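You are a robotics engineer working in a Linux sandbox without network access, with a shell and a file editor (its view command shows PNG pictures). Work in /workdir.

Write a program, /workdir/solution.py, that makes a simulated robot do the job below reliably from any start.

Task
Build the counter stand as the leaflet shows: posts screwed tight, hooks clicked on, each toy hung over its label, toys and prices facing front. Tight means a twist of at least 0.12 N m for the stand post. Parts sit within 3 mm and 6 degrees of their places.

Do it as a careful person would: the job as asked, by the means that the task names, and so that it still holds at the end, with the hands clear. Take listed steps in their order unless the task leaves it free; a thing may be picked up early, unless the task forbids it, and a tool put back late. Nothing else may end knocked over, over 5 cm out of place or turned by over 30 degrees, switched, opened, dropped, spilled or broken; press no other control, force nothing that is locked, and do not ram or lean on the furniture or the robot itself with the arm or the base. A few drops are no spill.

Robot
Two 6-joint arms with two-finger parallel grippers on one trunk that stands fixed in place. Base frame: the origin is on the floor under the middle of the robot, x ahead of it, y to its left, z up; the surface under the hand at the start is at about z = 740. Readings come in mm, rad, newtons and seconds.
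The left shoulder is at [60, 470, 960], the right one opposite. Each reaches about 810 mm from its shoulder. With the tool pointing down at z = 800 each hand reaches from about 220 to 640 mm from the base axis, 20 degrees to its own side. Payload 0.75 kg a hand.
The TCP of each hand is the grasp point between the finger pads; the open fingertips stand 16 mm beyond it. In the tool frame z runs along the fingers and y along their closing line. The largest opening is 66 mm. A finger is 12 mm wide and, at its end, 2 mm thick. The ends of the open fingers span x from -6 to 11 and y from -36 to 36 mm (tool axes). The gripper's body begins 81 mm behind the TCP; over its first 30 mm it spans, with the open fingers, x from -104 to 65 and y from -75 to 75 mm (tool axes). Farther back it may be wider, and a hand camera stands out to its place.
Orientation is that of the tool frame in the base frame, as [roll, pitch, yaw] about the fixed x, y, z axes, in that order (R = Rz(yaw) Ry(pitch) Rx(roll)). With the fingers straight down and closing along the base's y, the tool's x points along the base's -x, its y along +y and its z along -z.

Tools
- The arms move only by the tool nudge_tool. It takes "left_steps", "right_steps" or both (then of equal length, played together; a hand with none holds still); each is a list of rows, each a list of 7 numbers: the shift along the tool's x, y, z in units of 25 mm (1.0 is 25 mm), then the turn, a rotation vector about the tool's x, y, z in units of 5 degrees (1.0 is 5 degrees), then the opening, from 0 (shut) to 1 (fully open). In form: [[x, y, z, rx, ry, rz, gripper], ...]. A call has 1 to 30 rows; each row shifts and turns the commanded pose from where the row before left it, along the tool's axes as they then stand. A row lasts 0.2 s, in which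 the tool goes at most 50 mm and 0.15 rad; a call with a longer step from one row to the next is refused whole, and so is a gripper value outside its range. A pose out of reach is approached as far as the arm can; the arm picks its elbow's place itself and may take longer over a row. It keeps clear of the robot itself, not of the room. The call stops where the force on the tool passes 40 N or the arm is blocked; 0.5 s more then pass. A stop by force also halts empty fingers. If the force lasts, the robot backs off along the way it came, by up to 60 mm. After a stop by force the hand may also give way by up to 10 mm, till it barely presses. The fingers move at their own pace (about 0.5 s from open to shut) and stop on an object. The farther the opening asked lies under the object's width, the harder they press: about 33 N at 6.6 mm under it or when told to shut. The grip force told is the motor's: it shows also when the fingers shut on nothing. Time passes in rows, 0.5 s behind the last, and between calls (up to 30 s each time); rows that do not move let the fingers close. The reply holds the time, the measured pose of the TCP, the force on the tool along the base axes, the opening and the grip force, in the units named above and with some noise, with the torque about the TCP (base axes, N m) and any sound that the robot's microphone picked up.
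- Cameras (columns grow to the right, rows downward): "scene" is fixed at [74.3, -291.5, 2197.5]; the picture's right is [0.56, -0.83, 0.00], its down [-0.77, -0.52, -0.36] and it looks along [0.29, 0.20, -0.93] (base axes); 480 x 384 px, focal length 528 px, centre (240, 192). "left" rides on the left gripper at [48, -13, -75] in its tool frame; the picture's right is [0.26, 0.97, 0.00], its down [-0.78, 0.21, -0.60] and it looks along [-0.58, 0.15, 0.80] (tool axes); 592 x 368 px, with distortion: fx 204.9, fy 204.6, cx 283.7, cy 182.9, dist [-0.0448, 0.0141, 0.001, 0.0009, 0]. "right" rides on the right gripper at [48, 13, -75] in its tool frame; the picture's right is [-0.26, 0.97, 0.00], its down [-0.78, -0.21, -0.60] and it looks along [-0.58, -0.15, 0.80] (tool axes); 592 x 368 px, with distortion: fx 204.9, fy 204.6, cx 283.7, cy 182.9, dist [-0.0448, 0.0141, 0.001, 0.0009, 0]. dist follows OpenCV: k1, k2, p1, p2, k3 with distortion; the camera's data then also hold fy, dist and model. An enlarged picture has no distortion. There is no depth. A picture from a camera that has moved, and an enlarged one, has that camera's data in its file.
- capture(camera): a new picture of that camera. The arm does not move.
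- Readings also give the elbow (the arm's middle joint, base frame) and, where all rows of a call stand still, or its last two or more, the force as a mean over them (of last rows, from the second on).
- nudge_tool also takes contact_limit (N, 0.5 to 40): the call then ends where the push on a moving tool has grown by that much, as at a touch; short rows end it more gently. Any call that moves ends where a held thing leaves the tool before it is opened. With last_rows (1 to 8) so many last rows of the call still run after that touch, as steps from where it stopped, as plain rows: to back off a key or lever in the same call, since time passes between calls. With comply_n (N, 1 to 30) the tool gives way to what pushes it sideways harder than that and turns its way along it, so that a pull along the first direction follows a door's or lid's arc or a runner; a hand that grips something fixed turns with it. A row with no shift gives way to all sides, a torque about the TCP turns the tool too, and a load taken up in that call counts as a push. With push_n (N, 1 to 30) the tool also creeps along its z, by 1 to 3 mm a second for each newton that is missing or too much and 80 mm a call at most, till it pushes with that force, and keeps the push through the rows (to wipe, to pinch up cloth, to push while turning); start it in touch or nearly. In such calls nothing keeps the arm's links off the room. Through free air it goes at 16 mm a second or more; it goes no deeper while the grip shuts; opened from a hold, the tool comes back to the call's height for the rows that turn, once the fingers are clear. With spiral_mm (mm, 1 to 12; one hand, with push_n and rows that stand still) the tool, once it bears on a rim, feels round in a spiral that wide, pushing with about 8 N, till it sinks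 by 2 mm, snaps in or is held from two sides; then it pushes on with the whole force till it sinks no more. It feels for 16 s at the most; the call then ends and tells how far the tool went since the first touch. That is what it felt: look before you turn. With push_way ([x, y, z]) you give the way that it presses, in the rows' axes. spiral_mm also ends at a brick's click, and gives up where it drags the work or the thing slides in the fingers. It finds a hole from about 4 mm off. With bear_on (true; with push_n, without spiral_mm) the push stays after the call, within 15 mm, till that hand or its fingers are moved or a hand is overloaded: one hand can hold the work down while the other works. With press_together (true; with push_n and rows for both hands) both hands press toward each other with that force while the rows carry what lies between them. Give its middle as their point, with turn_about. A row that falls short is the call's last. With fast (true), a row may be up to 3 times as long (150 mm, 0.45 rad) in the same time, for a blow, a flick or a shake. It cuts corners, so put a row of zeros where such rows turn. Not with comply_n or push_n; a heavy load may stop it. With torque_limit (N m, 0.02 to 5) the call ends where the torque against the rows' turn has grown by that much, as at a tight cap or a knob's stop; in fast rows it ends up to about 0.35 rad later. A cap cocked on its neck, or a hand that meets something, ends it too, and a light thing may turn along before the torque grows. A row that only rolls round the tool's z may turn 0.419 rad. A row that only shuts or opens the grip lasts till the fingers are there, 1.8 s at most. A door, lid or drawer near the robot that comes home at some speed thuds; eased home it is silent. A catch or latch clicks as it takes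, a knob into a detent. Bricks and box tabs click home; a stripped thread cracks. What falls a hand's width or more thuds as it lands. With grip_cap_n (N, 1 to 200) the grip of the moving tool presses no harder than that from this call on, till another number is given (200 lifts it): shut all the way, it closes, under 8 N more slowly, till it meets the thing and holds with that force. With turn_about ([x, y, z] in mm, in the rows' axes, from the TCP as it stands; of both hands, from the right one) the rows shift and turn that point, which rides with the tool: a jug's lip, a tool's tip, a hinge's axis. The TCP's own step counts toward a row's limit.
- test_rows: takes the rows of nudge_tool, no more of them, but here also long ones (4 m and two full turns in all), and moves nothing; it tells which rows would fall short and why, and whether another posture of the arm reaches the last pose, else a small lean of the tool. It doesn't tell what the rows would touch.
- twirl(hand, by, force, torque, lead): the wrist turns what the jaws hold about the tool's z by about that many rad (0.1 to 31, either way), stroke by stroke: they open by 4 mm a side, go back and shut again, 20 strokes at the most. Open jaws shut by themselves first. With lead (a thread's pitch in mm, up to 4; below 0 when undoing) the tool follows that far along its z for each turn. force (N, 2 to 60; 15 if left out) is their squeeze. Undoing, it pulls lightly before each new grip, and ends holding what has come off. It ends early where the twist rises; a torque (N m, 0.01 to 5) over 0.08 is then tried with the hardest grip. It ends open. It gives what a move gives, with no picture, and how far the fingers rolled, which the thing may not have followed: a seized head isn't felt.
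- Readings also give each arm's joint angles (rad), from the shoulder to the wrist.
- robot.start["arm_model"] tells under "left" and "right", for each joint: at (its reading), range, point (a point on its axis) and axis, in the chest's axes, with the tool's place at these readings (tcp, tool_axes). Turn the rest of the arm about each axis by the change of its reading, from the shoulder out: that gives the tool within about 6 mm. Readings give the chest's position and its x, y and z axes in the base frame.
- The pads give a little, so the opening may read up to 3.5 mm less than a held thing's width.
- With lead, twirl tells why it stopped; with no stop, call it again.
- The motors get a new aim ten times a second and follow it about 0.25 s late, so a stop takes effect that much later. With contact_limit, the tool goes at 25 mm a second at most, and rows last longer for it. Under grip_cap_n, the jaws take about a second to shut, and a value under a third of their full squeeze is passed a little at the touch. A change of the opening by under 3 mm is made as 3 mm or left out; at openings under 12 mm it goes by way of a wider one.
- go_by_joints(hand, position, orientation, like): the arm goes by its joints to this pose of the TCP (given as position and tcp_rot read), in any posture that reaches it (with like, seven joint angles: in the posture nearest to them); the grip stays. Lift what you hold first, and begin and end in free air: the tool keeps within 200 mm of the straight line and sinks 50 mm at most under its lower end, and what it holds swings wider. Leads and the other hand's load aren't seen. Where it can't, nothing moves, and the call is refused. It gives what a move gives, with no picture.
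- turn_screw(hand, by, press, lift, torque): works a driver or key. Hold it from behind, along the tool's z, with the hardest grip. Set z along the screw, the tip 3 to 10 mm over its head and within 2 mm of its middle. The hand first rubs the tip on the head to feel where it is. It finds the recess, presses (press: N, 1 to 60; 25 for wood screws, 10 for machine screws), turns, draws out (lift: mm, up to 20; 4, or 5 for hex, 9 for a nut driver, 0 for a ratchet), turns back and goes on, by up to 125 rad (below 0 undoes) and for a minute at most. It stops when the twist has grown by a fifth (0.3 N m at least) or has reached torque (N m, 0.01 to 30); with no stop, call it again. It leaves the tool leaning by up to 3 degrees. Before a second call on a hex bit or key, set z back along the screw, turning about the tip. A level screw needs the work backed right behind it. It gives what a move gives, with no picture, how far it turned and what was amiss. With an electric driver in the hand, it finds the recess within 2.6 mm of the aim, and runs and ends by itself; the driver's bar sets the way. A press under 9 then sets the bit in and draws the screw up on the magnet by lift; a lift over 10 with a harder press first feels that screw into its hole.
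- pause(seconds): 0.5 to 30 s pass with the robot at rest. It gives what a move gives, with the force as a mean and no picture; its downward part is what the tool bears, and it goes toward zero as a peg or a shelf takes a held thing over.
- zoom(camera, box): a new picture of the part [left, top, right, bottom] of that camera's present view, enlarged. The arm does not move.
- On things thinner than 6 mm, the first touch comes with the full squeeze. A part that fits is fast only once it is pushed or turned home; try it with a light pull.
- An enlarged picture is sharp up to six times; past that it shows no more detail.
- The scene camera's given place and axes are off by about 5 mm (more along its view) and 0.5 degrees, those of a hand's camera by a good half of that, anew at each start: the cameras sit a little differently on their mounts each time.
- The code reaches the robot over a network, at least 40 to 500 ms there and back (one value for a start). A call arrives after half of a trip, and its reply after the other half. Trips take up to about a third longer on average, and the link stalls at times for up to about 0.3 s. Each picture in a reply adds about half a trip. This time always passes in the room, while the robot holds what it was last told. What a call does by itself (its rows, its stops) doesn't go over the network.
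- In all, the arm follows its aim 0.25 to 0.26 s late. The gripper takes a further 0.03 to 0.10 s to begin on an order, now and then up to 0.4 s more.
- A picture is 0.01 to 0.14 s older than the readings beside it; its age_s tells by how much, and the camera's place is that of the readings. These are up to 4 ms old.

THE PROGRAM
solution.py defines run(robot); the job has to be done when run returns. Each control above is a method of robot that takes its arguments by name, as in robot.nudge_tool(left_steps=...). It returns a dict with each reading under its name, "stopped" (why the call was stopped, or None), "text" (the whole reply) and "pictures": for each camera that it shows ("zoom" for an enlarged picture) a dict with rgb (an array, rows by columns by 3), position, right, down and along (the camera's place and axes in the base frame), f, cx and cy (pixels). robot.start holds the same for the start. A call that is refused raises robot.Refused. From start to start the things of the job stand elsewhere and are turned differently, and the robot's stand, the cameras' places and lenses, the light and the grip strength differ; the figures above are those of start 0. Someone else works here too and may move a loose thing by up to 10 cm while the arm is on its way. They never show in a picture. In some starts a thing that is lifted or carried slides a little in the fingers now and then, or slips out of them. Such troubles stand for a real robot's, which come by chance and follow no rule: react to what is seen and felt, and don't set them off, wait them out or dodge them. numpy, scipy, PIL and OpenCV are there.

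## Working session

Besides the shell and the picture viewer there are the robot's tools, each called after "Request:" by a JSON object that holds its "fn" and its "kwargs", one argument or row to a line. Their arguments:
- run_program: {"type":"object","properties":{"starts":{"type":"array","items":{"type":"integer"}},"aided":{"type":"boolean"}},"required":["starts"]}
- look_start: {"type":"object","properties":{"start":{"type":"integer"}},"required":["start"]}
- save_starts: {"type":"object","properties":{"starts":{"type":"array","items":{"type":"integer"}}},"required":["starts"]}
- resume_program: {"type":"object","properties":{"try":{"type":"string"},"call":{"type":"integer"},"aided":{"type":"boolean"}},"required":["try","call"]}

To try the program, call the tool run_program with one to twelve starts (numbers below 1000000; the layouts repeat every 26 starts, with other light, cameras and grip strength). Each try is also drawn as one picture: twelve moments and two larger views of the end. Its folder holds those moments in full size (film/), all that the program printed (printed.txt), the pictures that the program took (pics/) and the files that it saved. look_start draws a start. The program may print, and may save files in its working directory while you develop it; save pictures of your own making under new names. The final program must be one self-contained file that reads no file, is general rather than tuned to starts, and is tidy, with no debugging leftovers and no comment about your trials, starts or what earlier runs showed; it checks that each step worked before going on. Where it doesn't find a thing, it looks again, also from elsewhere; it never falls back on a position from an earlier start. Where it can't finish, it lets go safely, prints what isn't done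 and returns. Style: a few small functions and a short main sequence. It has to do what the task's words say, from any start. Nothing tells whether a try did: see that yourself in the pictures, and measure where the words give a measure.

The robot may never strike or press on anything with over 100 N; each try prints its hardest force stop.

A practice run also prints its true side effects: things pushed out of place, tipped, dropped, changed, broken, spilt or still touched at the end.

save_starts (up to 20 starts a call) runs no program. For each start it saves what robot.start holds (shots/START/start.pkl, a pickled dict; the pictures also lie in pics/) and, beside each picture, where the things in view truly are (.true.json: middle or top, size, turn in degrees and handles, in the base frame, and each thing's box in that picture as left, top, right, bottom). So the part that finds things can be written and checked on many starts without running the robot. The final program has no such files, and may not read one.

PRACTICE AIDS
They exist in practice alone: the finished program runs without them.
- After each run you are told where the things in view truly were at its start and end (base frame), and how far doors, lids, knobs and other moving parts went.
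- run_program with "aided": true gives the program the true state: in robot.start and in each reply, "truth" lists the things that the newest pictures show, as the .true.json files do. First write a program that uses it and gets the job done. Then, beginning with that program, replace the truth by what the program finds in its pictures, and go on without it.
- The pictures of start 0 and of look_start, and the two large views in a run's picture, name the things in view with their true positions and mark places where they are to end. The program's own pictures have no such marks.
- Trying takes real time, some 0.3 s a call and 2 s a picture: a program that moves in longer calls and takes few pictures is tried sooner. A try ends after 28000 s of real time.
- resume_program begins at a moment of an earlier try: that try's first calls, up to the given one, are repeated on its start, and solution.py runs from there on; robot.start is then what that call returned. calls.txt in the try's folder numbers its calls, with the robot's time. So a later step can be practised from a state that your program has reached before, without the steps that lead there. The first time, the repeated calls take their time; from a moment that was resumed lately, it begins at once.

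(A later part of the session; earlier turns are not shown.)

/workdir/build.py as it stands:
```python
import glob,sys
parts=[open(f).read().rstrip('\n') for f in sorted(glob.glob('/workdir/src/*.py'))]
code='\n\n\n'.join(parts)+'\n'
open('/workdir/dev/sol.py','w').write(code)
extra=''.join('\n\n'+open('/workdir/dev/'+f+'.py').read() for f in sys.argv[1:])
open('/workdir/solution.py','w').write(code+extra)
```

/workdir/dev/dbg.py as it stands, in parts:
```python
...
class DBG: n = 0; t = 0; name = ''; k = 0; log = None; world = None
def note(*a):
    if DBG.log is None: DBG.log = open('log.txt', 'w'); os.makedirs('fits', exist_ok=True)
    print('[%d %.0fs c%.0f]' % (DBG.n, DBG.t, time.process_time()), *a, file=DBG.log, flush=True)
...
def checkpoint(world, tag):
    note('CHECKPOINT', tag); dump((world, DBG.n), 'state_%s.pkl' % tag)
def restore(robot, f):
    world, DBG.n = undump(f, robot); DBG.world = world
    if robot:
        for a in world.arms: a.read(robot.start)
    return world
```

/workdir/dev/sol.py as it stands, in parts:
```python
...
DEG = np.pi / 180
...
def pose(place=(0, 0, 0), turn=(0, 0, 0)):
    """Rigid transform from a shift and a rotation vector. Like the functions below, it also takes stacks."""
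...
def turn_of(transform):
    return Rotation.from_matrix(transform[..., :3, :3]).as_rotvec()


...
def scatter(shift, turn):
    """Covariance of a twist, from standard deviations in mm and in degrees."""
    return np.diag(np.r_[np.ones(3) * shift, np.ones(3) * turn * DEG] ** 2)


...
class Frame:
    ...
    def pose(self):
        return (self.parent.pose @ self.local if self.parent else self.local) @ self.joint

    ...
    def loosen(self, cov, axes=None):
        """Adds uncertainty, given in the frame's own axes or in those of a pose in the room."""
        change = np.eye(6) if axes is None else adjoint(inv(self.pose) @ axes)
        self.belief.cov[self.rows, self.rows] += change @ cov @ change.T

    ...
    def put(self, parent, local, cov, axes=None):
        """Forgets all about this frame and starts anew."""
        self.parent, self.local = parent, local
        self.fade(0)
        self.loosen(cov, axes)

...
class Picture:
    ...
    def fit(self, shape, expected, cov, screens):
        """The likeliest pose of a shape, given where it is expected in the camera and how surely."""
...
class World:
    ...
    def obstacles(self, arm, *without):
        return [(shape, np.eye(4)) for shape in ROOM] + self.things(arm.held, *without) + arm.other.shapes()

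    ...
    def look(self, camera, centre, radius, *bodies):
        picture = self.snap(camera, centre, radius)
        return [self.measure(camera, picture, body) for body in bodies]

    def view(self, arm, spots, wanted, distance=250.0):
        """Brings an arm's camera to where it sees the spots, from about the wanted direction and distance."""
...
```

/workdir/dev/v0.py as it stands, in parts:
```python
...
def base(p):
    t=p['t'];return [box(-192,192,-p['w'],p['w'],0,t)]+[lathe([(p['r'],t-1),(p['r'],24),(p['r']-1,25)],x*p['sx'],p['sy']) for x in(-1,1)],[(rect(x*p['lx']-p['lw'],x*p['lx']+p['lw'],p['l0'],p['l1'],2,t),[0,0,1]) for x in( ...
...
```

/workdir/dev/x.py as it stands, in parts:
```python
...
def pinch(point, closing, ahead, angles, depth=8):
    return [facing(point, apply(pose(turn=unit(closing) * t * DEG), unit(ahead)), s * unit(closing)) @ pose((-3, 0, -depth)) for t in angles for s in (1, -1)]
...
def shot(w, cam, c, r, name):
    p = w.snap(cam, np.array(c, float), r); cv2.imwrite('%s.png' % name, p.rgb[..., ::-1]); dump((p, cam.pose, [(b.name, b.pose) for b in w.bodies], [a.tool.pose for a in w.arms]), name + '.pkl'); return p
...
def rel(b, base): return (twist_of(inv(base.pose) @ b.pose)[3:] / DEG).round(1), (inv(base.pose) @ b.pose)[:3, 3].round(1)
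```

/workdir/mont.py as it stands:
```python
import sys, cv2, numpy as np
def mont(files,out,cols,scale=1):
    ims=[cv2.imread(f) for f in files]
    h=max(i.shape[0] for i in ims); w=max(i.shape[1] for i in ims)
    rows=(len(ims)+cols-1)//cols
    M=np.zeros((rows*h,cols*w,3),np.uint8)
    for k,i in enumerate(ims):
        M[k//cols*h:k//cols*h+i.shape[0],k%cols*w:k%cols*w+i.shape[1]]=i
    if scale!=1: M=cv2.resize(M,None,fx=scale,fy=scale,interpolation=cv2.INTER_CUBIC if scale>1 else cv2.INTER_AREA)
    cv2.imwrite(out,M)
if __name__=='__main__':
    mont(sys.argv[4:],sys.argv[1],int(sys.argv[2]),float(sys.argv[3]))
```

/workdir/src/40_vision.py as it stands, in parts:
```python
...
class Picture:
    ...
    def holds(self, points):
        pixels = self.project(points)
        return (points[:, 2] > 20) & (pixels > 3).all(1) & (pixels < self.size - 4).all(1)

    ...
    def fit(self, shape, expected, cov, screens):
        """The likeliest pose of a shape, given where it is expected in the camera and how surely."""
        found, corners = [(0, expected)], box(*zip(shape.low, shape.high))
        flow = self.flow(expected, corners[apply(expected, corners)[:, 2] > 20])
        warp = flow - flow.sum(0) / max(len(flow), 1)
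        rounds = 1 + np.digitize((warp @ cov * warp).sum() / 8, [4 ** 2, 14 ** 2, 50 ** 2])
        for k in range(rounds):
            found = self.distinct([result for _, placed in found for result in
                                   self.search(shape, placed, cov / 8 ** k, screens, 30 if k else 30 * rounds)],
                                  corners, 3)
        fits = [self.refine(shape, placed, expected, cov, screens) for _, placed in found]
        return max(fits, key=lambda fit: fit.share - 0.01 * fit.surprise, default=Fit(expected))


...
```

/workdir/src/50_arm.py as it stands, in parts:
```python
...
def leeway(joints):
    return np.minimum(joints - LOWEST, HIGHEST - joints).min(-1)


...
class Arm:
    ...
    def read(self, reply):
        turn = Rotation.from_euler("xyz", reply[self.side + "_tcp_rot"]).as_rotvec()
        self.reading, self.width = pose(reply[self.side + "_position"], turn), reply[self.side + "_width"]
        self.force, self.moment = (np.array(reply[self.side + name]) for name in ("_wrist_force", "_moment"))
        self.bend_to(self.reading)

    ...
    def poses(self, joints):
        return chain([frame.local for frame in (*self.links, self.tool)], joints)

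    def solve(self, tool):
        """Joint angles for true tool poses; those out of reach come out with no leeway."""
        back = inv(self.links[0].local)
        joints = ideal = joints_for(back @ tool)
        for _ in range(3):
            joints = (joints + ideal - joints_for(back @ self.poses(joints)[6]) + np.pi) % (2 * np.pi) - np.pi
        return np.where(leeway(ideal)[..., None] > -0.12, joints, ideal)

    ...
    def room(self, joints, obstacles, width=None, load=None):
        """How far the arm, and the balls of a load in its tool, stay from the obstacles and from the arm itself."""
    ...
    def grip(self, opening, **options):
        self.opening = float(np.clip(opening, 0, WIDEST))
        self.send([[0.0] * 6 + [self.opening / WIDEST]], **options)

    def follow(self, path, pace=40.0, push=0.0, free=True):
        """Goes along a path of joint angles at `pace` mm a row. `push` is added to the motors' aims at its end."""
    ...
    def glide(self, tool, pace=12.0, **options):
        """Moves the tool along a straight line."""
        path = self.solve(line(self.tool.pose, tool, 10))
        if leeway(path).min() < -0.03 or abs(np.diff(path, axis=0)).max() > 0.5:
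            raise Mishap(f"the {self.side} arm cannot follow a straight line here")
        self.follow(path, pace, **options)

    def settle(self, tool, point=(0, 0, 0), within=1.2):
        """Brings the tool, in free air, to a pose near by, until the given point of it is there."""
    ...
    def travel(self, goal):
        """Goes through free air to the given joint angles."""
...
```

View /workdir/tmp/a.png

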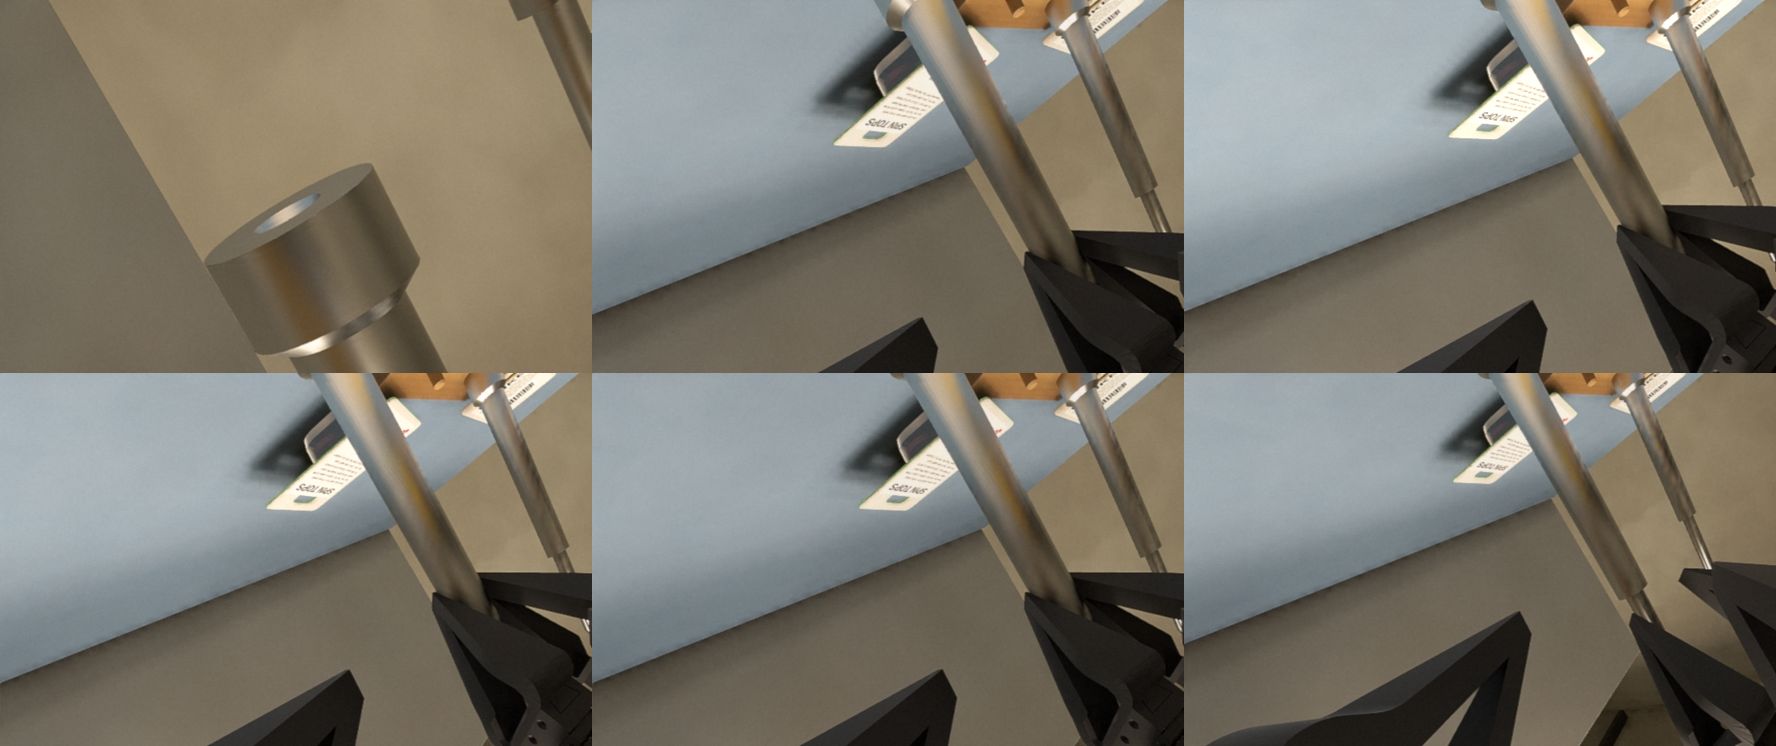

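```bash
cd /workdir; cd runs/012*/fits; python ../../../mont.py ../../../tmp/a.png 3 1 0132*.jpg 0135*.jpg 0143*base*.jpg 0143*post*jpg 0144*base*jpg; cd /workdir
cat > dev/e4.py <<'E'
def run(robot):
    w = restore(robot, '/workdir/runs/012_start5/state_free.pkl'); L, R = w.arms; base = w.by['base'][0]; b = w.by['post'][0]; a = L
    b.put(base, pose((-172, 42, 16)), scatter(.5, 1)); foot = b.pose[:3, 3]
    w.view(R, foot[None] + 5 * Z, (-.3, -1, .35), 280); w.look(R.camera, b.middle, 140, base, b)
    A = -np.arange(0, 720, 6) * DEG; S = pose(turn=A[:, None] * Z); runs = []
    for z in (120, 165, 200):
      for p in (30, 45, 60, 70, 80, 90):
        if z < 200 and p > 60: continue
        for g in pinch((0, 0, z), Y, X, [p], 2):
            q = a.solve(base.pose @ pose((-172, 42, 15)) @ S @ g); ok = (leeway(q) > .03)
            ok[ok] = a.room(q[ok], w.obstacles(a, b), 30) > 10 if ok.any() else []
            ok = ok[1:] & ok[:-1] & (abs(np.diff(q, axis=0)).max(1) < .35); n = 0; top = (0, 0)
            for i, o in enumerate(ok): n = (n + 1) * o; top = max(top, (n, i))
            runs.append((top[0], z, p, q[top[1] - top[0] + 1:top[1] + 2]))
    note([(int(r[0]) * 6, r[1], r[2]) for r in runs]); q = max(runs, key=lambda r: r[0])[3][:51]
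    a.grip(30); a.travel(a.solve(a.poses(q[0])[6] @ pose(-45 * Z))); a.glide(a.poses(q[0])[6])
    for s in range(6):
        a.settle(a.poses(q[0])[6]); a.grip(0); note('GRIP', a.width); tight = False
        for i in range(0, len(q) - 1, 10):
            a.follow(q[i:i + 11], 25, free=False); lag = turn_of(a.tool.pose @ inv(a.poses(a.goal)[6])) / DEG; note('LAG', lag, a.moment)
            if lag[2] > 1.2: tight = True; break
        a.grip(30); shot(w, R.camera, foot, 25, 's%d' % s); base.loosen(scatter((3, 3, 0), (0, 0, 3)), b.pose); b.loosen(scatter(1, .5)); w.look(R.camera, b.middle, 170, base, b); note(rel(b, base), turn_of(base.pose) / DEG)
        if tight or abs(turn_of(base.pose)[2] / DEG + 90) > 3 or DBG.fit.share < .5: break
        a.follow(q[::-1])
    checkpoint(w, 'screwed')
E
python build.py dbg x e4; tail -2 runs/012*/calls.txt
```

```text
162 338.3 s zoom
163 338.6 s zoom
```

View /workdir/tmp/a.png

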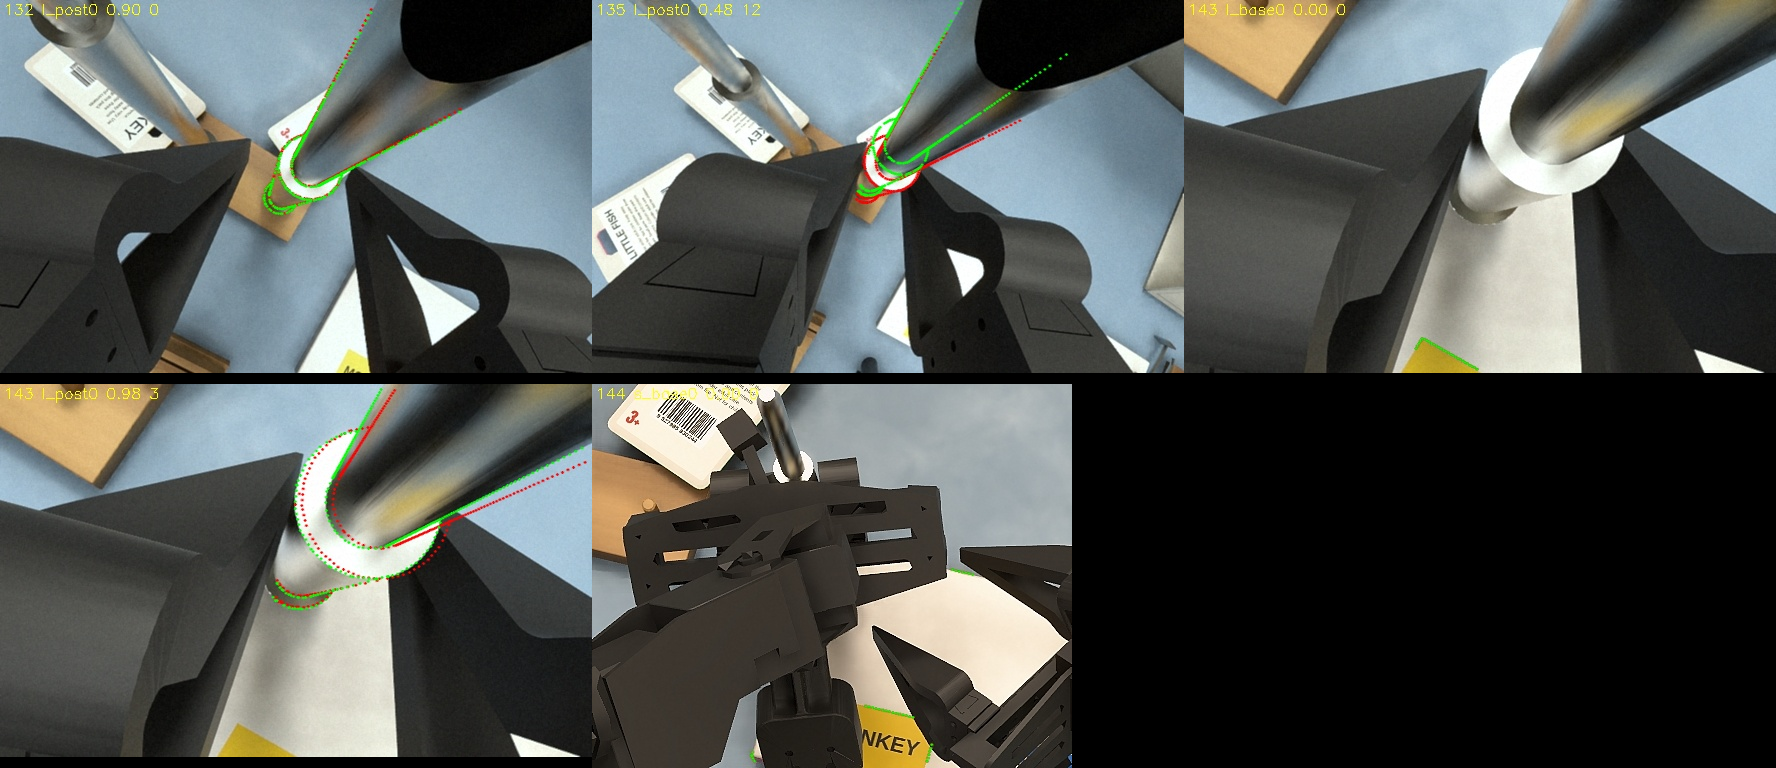

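Request:
{"fn": "resume_program", "kwargs": {
  "try": "012_start5",
  "call": 163
}}

```text
start 5: the program crashed; ended at 352 s after 5 calls; force stops 0; side effects: none; picture: runs/013_start5/film.png
truly, at the start (base frame, mm): stand base middle [525.0, 50.0, 752.0], turned -90.0 degrees; hook bar middle [410.0, 50.0, 765.0], turned -90.0 degrees; yellow toy card middle [592.0, 489.0, 751.0], turned -10.0 degrees; blue toy card middle [269.0, 470.0, 751.0], turned 88.0 degrees; green toy card middle [666.0, 324.0, 751.0], turned 69.0 degrees; pink toy card middle [458.0, 490.0, 755.0], turned -112.0 degrees; price ticket holder middle [285.0, -294.0, 753.0], turned -50.0 degrees; price ticket holder middle [463.0, -347.0, 753.0], turned -50.0 degrees; price ticket holder middle [454.0, -262.0, 753.0], turned 33.0 degrees; price ticket holder middle [274.0, -98.0, 753.0], turned -94.0 degrees; header sign middle [322.0, 50.0, 770.0], turned -90.0 degrees; stand post middle [585.0, 413.0, 864.0], turned -90.0 degrees; stand post middle [585.0, 337.0, 864.0], turned -90.0 degrees; display hook middle [587.0, -162.0, 750.0], turned 164.0 degrees; display hook middle [556.0, -262.0, 782.0], turned -90.0 degrees; display hook middle [556.0, -308.0, 782.0], turned -90.0 degrees
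truly, at the end (base frame, mm): stand base middle [525.0, 50.0, 752.0], turned -90.0 degrees; hook bar middle [410.0, 50.0, 765.0], turned -90.0 degrees; yellow toy card middle [592.0, 489.0, 751.0], turned -10.0 degrees; blue toy card middle [269.0, 470.0, 751.0], turned 88.0 degrees; green toy card middle [666.0, 324.0, 751.0], turned 69.0 degrees; pink toy card middle [458.0, 490.0, 755.0], turned -112.0 degrees; price ticket holder middle [285.0, -294.0, 753.0], turned -50.0 degrees; price ticket holder middle [463.0, -347.0, 753.0], turned -50.0 degrees; price ticket holder middle [274.0, -98.0, 753.0], turned -94.0 degrees; header sign middle [322.0, 50.0, 770.0], turned -90.0 degrees; stand post middle [585.0, 413.0, 864.0], turned -90.0 degrees; stand post middle [567.0, 222.0, 866.0], turned -90.0 degrees; display hook middle [587.0, -162.0, 750.0], turned 164.0 degrees; display hook middle [556.0, -262.0, 782.0], turned -90.0 degrees; display hook middle [556.0, -308.0, 782.0], turned -90.0 degrees; display hook middle [560.0, -442.0, 762.0], turned 89.0 degrees
Traceback (most recent call last):
  File "solution.py", line 959, in run
    a.grip(30); a.travel(a.solve(a.poses(q[0])[6] @ pose(-45 * Z))); a.glide(a.poses(q[0])[6])
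                                                                     ~~~~~~~^^^^^^^^^^^^^^^^^^
  File "solution.py", line 704, in glide
    raise Mishap(f"the {self.side} arm cannot follow a straight line here")
<run_path>.Mishap: the left arm cannot follow a straight line here
```

```bash
cd /workdir; ./lg 013 | head -70; ./lg 013 '\(' 700 | head -1
```

```text
[164 341s c0] move r 2 341.2s tcp [540.4 9 837.7] miss [-1.5 1.2 -5.1] dq [2.5 10.4 -1.6 16.2 3 -16.3] F [-0.3 -1.4 -1.7] w 66.0
[165 341s c0] fit r_base0 ok share 1.00 sur 0.2 inno [-0.1 0.1 0.3 0.1 0.1 0] at [525.3 49.9 752.5]
[165 341s c0] fit r_post0 ok share 0.87 sur 0.3 inno [-0.4 -0.3 -0.1 0.2 0.1 0] at [567.2 222 866]
[165 341s c1] [(78, 120, 30), (78, 120, 30), (78, 120, 45), (72, 120, 45), (186, 120, 60), (84, 120, 60), (78, 165, 30), (78, 165, 30), (78, 165, 45), (78, 165, 45), (174
[168 352s c1] move l 3 9.3s tcp [559.6 203.2 921.4] miss [0.3 0.4 4.1] dq [-0.1 -19.7 24.9 1.7 -14.9 -9.4] F [3.3 -3 1.7] w 29.9
[165 341s c1] [(78, 120, 30), (78, 120, 30), (78, 120, 45), (72, 120, 45), (186, 120, 60), (84, 120, 60), (78, 165, 30), (78, 165, 30), (78, 165, 45), (78, 165, 45), (174, 165, 60), (78, 165, 60), (72, 200, 30), (72, 200, 30), (84, 200, 45), (78, 200, 45), (162, 200, 60), (72, 200, 60), (162, 200, 70), (72, 200, 70), (144, 200, 80), (66, 200, 80), (0, 200, 90), (0, 200, 90)]
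```

```bash
cd /workdir; python - <<'E'
f='dev/e4.py';s=open(f).read()
s=s.replace("    a.grip(30); a.travel(a.solve(a.poses(q[0])[6] @ pose(-45 * Z))); a.glide(a.poses(q[0])[6])","    qb = a.solve(a.poses(q)[6] @ pose(-45 * Z)); k = leeway(qb).argmax(); a.grip(34); a.travel(qb[k]); a.glide(a.poses(q[k])[6]); a.follow(q[k::-1])")
open(f,'w').write(s)
f='src/40_vision.py';s=open(f).read()
s=s.replace("for _, placed in found]\n        return max","for _, placed in found + [(0, expected)]]\n        return max").replace("[:, 2] > 20","[:, 2] > 35")
open(f,'w').write(s)
E
python build.py dbg x e4
```

```text
(no output)
```

Request:
{"fn": "resume_program", "kwargs": {
  "try": "012_start5",
  "call": 163
}}

```text
start 5: the program ran to its end; ended at 538 s after 82 calls; force stops 0; side effects: none; picture: runs/014_start5/film.png
truly, at the start (base frame, mm): stand base middle [525.0, 50.0, 752.0], turned -90.0 degrees; hook bar middle [410.0, 50.0, 765.0], turned -90.0 degrees; yellow toy card middle [592.0, 489.0, 751.0], turned -10.0 degrees; blue toy card middle [269.0, 470.0, 751.0], turned 88.0 degrees; green toy card middle [666.0, 324.0, 751.0], turned 69.0 degrees; pink toy card middle [458.0, 490.0, 755.0], turned -112.0 degrees; price ticket holder middle [285.0, -294.0, 753.0], turned -50.0 degrees; price ticket holder middle [463.0, -347.0, 753.0], turned -50.0 degrees; price ticket holder middle [454.0, -262.0, 753.0], turned 33.0 degrees; price ticket holder middle [274.0, -98.0, 753.0], turned -94.0 degrees; header sign middle [322.0, 50.0, 770.0], turned -90.0 degrees; stand post middle [585.0, 413.0, 864.0], turned -90.0 degrees; stand post middle [585.0, 337.0, 864.0], turned -90.0 degrees; display hook middle [587.0, -162.0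, 750.0], turned 164.0 degrees; display hook middle [556.0, -262.0, 782.0], turned -90.0 degrees; display hook middle [556.0, -308.0, 782.0], turned -90.0 degrees
truly, at the end (base frame, mm): stand base middle [524.0, 50.0, 752.0], turned -90.0 degrees; hook bar middle [410.0, 50.0, 765.0], turned -90.0 degrees; yellow toy card middle [592.0, 489.0, 751.0], turned -10.0 degrees; blue toy card middle [269.0, 470.0, 751.0], turned 88.0 degrees; green toy card middle [666.0, 324.0, 751.0], turned 69.0 degrees; pink toy card middle [458.0, 490.0, 755.0], turned -112.0 degrees; price ticket holder middle [285.0, -294.0, 753.0], turned -50.0 degrees; price ticket holder middle [463.0, -347.0, 753.0], turned -50.0 degrees; price ticket holder middle [274.0, -98.0, 753.0], turned -94.0 degrees; header sign middle [322.0, 50.0, 770.0], turned -90.0 degrees; stand post middle [585.0, 413.0, 864.0], turned -90.0 degrees; stand post middle [566.0, 222.0, 862.0], turned -90.0 degrees; display hook middle [587.0, -162.0, 750.0], turned 164.0 degrees; display hook middle [556.0, -262.0, 782.0], turned -90.0 degrees; display hook middle [556.0, -308.0, 782.0], turned -90.0 degrees; display hook middle [560.0, -442.0, 762.0], turned 89.0 degrees
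```

```bash
cd /workdir; ./lg 014 | tail -n +5| head -90
```

```text
[168 351s c1] move l 3 8.2s tcp [548.3 216.3 917.9] miss [1.1 -1.2 0.7] dq [-1.3 1.7 -3.5 3.4 -2.8 1.4] F [3.4 -2.2 0.4] w 34.0
[169 353s c1] move l 6 2.2s tcp [568.8 221.6 879.3] miss [-0.4 -0.5 1] dq [-2 -1.6 0 2.7 2.1 -2] F [1.4 -0.8 -0.9] w 34.0
[170 356s c1] move l 10 3.4s tcp [569 224 880.7] miss [0.6 0.7 2.4] dq [1.1 -2.4 -2.8 1.8 2.7 5.9] F [-2.5 1.8 -0.1] w 34.0
[171 358s c1] move l 2 1.6s tcp [568.3 224 877.7] miss [-0.1 0.7 -0.6] dq [0.9 -6.4 14.1 -0.3 -9.7 -2.7] F [2.9 -2.6 0.5] w 34.0
[172 359s c1] GRIP 19.0
[173 364s c1] move l 11 4.4s tcp [569.8 222.4 877.3] miss [0.6 0.5 -0.9] dq [1.9 3.3 -3.5 -3.8 1.6 1.4] F [2.5 -0.7 0.8] w 19.0
[173 364s c1] LAG [-0.08 0.16 0.17] [0.16 0.08 0.04]
[174 368s c1] move l 11 4.6s tcp [568.7 220.2 877.6] miss [0.2 -0.3 -0.7] dq [1 2.4 -1.2 -5.9 0.3 8.3] F [0.3 -1.3 0.1] w 19.0
[174 368s c1] LAG [-0.12 -0.01 -0.22] [-0.04 -0.27 0.01]
[175 372s c1] move l 11 4.4s tcp [566.4 219.6 877.8] miss [-0.4 -0.8 -0.5] dq [-1.4 -1.1 3.8 -0.7 -3.3 -0.2] F [-2.3 -0.1 -0.2] w 19.0
[175 372s c1] LAG [-0.03 0.01 0.02] [-0.2 -0.11 0.09]
[176 374s c1] move l 2 2.0s tcp [566.2 219.7 877.9] miss [-0.5 -0.8 -0.4] dq [-1.2 2.6 -3.1 -1.7 2.5 2.3] F [-2 0.8 -0.4] w 19.0
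[176 374s c1] LAG [-0.1 0.07 -0.25] [-0.1 -0.06 0.1]
[179 376s c1] fit r_base0 ok share 1.00 sur 0.1 inno [-0.5 0.2 0 0 0 0] at [525.6 50.9 752.5]
[179 376s c1] fit r_post0 ok share 0.83 sur 0.4 inno [-0.5 0.2 -0.7 0.1 0.1 0] at [567.6 223.2 865.4]
[179 376s c1] (array([0.3, 0 , 0]), array([-172.3, 42.3, 15.4])) [-0.02 0.02 -90.07]
[181 384s c1] move l 32 8.2s tcp [569.2 222.9 880] miss [0.9 -0.4 1.7] dq [1 4.1 -14.7 -2.3 7.6 3.3] F [3.5 -3.4 -0.6] w 30.3
[182 385s c1] move l 2 1.6s tcp [568.3 223.5 876] miss [-0.1 0.1 -2.3] dq [0.3 -1.8 10.9 -0.7 -9.6 -5.6] F [6.7 -3.5 0.6] w 30.3
[183 387s c1] move l 2 1.6s tcp [568.1 224 878.8] miss [-0.3 0.7 0.5] dq [-0.1 -1.5 2.4 2.7 1.5 -1.7] F [2 -1 -0.2] w 30.3
[184 388s c1] GRIP 19.0
[185 392s c1] move l 11 4.4s tcp [569.3 222.3 878.5] miss [0.1 0.4 0.2] dq [0.2 -1.9 3.6 3.9 -3.8 -1.2] F [0.4 -0.7 2.7] w 19.0
[185 392s c1] LAG [0.06 -0.17 -0.11] [0.13 -0.05 0.05]
[186 397s c1] move l 11 4.6s tcp [568.8 220.3 878.4] miss [0.3 -0.2 0.1] dq [0.6 -0.3 1.4 -5 -3.3 5.6] F [-0.3 -0.1 0.1] w 19.0
[186 397s c1] LAG [-0.16 -0.15 -0.05] [0.1 -0.29 0.07]
[187 401s c1] move l 11 4.5s tcp [566.8 220 878.6] miss [0 -0.4 0.3] dq [0.6 1.9 -3.4 -4.2 3 -0.2] F [-0.5 0.2 0.5] w 19.0
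[187 401s c1] LAG [-0.22 0.14 -0.01] [-0.13 -0.15 0.11]
[188 404s c1] move l 2 2.1s tcp [566.7 220 878.6] miss [0 -0.5 0.3] dq [-1.1 7.1 -14.7 0.1 10.1 -5.2] F [3.3 -1.5 0.7] w 19.0
[188 404s c1] LAG [0.08 0.19 -0.09] [0.06 -0.07 0]
[191 404s c1] fit r_base0 ok share 1.00 sur 0.0 inno [-0.1 -0.1 0 0 0 0] at [525.5 51.1 752.5]
[191 404s c1] fit r_post0 ok share 0.85 sur 0.4 inno [-0.1 0 -0.9 0 0.1 0] at [567.4 223.3 864.6]
[191 404s c1] (array([0.3, 0.1, 0]), array([-172.4, 42.2, 14.6])) [-0.02 0.02 -90.06]
[193 413s c1] move l 32 8.3s tcp [567.4 223.9 879] miss [-1 0.6 0.8] dq [-0.9 -2.7 3.8 2.3 3.5 2.6] F [-3.2 2.3 -0.3] w 29.9
[194 414s c1] move l 2 1.6s tcp [569.3 222.8 876.7] miss [0.9 -0.6 -1.6] dq [0 1.4 2.3 0.2 -8.3 -0.5] F [5.9 -5.6 -0.2] w 29.9
[195 416s c1] move l 2 1.6s tcp [569.2 222.9 879.9] miss [0.8 -0.4 1.6] dq [0.1 -0.9 -4 0.3 -0.4 1.4] F [5.7 -3.5 -0.4] w 29.9
[196 418s c1] move l 2 1.9s tcp [568.4 223.3 878.2] miss [0 0 -0.1] dq [-0.1 -4.7 9.2 -0.1 -7.5 -0.1] F [0 -0.4 -1.4] w 29.9
[197 419s c1] GRIP 19.0
[198 423s c1] move l 11 4.4s tcp [568.9 222.3 878] miss [-0.3 0.4 -0.3] dq [0.3 -0.6 1.6 -0.4 0 -2.9] F [1.4 -0.1 0.3] w 19.0
[198 423s c1] LAG [-0.07 0.05 0.17] [0.17 0.11 0.07]
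[199 428s c1] move l 11 4.6s tcp [568.8 220.6 878] miss [0.3 0.1 -0.3] dq [2.4 3.9 -6.3 -5.2 8.8 5.4] F [-0.6 -0.5 -0.1] w 19.0
[199 428s c1] LAG [-0.13 0.3 -0.2] [-0.02 -0.07 0.05]
[200 432s c1] move l 11 4.4s tcp [566.7 220.3 878.2] miss [-0.1 -0.1 -0.1] dq [0.8 6 -9.8 -3.5 9.2 -1.1] F [-1.5 0.1 -0.4] w 19.0
[200 432s c1] LAG [-0.14 0.32 -0.13] [-0.07 -0.05 0.03]
[201 434s c1] move l 2 2.0s tcp [566.5 220.3 878.3] miss [-0.2 -0.2 0] dq [0.5 5.8 -9.9 -3.6 8.1 -4.9] F [-3.7 0.5 0] w 19.0
[201 434s c1] LAG [-0.09 0.35 0.06] [-0.22 -0.19 0.09]
[204 436s c1] fit r_base0 ok share 1.00 sur 0.0 inno [-0.1 0 0 0 0 0] at [525.5 51.3 752.5]
[204 436s c1] fit r_post0 ok share 0.82 sur 0.3 inno [-0.2 0 -0.8 0.1 0.1 0] at [567.4 223.6 863.8]
[204 436s c1] (array([0.4, 0.1, 0]), array([-172.5, 42.3, 13.9])) [-0.02 0.01 -90.08]
[206 444s c1] move l 32 8.3s tcp [568.6 223 881.2] miss [0.2 -0.3 2.9] dq [-0.6 1.5 -12.2 1.2 9.8 1.3] F [-5.3 3.3 -0.5] w 30.3
[207 445s c1] move l 2 1.6s tcp [569.7 222.7 878.7] miss [1.3 -0.6 0.4] dq [0.5 1.2 -4.4 -0.4 -3.7 0] F [3.2 -1 0] w 30.3
[208 447s c1] move l 2 1.6s tcp [568.3 223.7 878.4] miss [-0.1 0.4 0.1] dq [0.7 -1.5 2.3 -0.9 -0.7 -1] F [-4 2.2 -1.4] w 30.3
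[209 448s c1] GRIP 19.0
[210 452s c1] move l 11 4.4s tcp [569.4 222.3 878.9] miss [0.2 0.4 0.6] dq [0.5 -1.9 1.7 1.6 -1.6 -2.1] F [1.5 -0.7 2] w 19.0
[210 452s c1] LAG [-0.05 -0.12 0.06] [0.06 0 0.05]
[211 457s c1] move l 11 4.6s tcp [568.6 220.4 879.3] miss [0.1 -0.1 1] dq [0.8 -1.1 -1.1 -3.1 2.4 -0.9] F [1.5 -0.6 -0.1] w 19.0
[211 457s c1] LAG [-0.19 0.08 0.12] [-0.15 0.08 -0.07]
[212 461s c1] move l 11 4.4s tcp [566.9 220.2 879.2] miss [0.1 -0.2 1] dq [1.1 0.1 -1.7 -4.6 2.1 -5.9] F [-4.5 0.8 0.3] w 19.0
[212 461s c1] LAG [-0.19 0.24 0.33] [-0.12 -0.27 0.1]
[213 463s c1] move l 2 2.0s tcp [566.7 220.2 879.3] miss [0 -0.3 1] dq [0.1 3.3 -9 -2.3 7 -7.8] F [-5.8 0.1 -0.3] w 19.0
[213 463s c1] LAG [-0.02 0.26 0.2] [-0.14 -0.22 0.07]
[216 465s c1] fit r_base0 ok share 1.00 sur 0.1 inno [0.7 0.1 -0.1 0 0 0] at [525.5 50.3 752.5]
[216 465s c1] fit r_post0 ok share 0.86 sur 0.4 inno [-0.3 0.4 -0.9 -0.1 0.1 0] at [567.6 222.6 863]
[216 465s c1] (array([0.3, 0.2, 0]), array([-172.7, 42.5, 13.1])) [-0.02 0.01 -90.05]
[218 473s c1] move l 32 8.3s tcp [567.3 223.5 876.3] miss [-1.1 0.2 -2] dq [-0.6 7.1 -6.9 -0.8 9 4.1] F [-2.5 2.2 -0.8] w 30.3
[219 475s c1] move l 2 1.6s tcp [568.9 223.1 876.5] miss [0.5 -0.2 -1.8] dq [-0.5 -1.2 8.7 2 -10.8 -6.3] F [6.1 -4.8 -0.5] w 30.3
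[220 476s c1] move l 2 1.6s tcp [568.4 223.4 879.7] miss [0 0.1 1.4] dq [-0.1 0.9 -5.9 1 5.7 0.5] F [-5.2 4.2 -0.8] w 30.3
[221 477s c1] GRIP 19.0
[222 482s c1] move l 11 4.4s tcp [569.1 222.2 879.7] miss [-0.1 0.3 1.4] dq [1.1 -3.8 1.8 -3.1 -0.7 5.9] F [0.5 -0.3 3.8] w 19.0
[222 482s c1] LAG [-0.06 -0.02 -0.17] [0.24 -0.01 0.07]
[223 486s c1] move l 11 4.6s tcp [568.6 220.6 880] miss [0.1 0.1 1.7] dq [0.7 -3 -0.4 -1 2.2 1.4] F [3.2 -1.7 -0.2] w 19.0
[223 486s c1] LAG [-0.07 -0.08 -0.06] [0.09 0.03 -0.09]
[224 491s c1] move l 11 4.5s tcp [567 220.1 880] miss [0.1 -0.3 1.8] dq [0.8 3.8 -11.5 -4 10.3 -7.3] F [-2.5 0.4 0.1] w 19.0
[224 491s c1] LAG [-0.15 0.33 0.15] [-0.09 0.02 0.01]
[225 493s c1] move l 2 2.0s tcp [566.9 220.1 880.2] miss [0.2 -0.4 1.9] dq [0.6 6.2 -16.8 -4.4 12.5 -12.3] F [-9.2 1.7 0.5] w 19.0
[225 493s c1] LAG [-0.08 0.4 0.31] [-0.19 -0.22 0.12]
[228 495s c1] fit r_base0 ok share 1.00 sur 0.0 inno [0.2 0 0 0 0 0] at [525.5 50 752.5]
[228 495s c2] fit r_post0 ok share 0.87 sur 0.6 inno [-1.2 0.3 -0.9 0.1 0.1 0] at [567.8 223.2 862.3]
[228 495s c2] (array([0.4, 0.3, 0.1]), array([-173.6, 42.8, 12.3])) [-0.02 0.01 -90.04]
[230 503s c2] move l 32 8.2s tcp [568.5 223.9 880.5] miss [0.1 0.6 2.2] dq [1.3 0.3 -8.3 -1.1 8.5 2.3] F [-6.1 3.2 0.1] w 29.9
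[231 504s c2] move l 2 1.6s tcp [569.8 222.5 878.9] miss [1.4 -0.8 0.6] dq [-0.2 -2.1 1.8 1.3 -9 0.6] F [4.3 -3.4 0.1] w 29.9
[232 506s c2] move l 2 1.7s tcp [568.3 222.1 876.3] miss [0 -1.2 -2] dq [-0.8 10.8 -14.9 -2.8 7.5 -0.8] F [0.2 0.4 0.2] w 29.9
[233 508s c2] move l 2 1.6s tcp [569.4 223.6 874] miss [1.1 0.3 -4.3] dq [2.6 11.1 -8.2 -3.2 -1.1 2.8] F [7 -4.4 0.5] w 29.9
[234 509s c2] move l 2 1.6s tcp [567 222.8 877.2] miss [-1.4 -0.6 -1] dq [-2.3 -1.2 6.2 0.2 -0.5 -0.6] F [6.3 -5.5 0.3] w 29.9
[235 511s c2] move l 2 1.6s tcp [566.7 224.2 877.1] miss [-1.7 0.9 -1.2] dq [-0.8 0.9 3.2 0.9 6.3 0.3] F [-2.5 3.1 -0.6] w 29.9
[236 512s c2] GRIP 19.0
[237 516s c2] move l 11 4.4s tcp [567.7 223 877.5] miss [-1.5 1.1 -0.8] dq [2.1 -6.5 14.3 -2.9 -11.6 0] F [2.4 -0.6 -0.5] w 19.0
[237 516s c2] LAG [-0.31 0.02 -0.07] [-0.01 -0.22 -0.01]
[238 521s c2] move l 11 4.6s tcp [567.5 221 877.8] miss [-1 0.5 -0.5] dq [-1.5 -3.9 8.4 4.2 -7 -6.5] F [0.2 -1 0.6] w 19.0
[238 521s c2] LAG [0.12 -0.05 0.29] [0 -0.15 0.05]
[239 525s c2] move l 11 4.4s tcp [565 218.4 878] miss [-1.9 -2.1 -0.3] dq [-4.3 1 -0.5 -0.5 4.1 -16.8] F [-7.1 1.9 0.2] w 19.0
[239 525s c2] LAG [0.22 0.67 0.48] [-0.08 -0.13 0.22]
```

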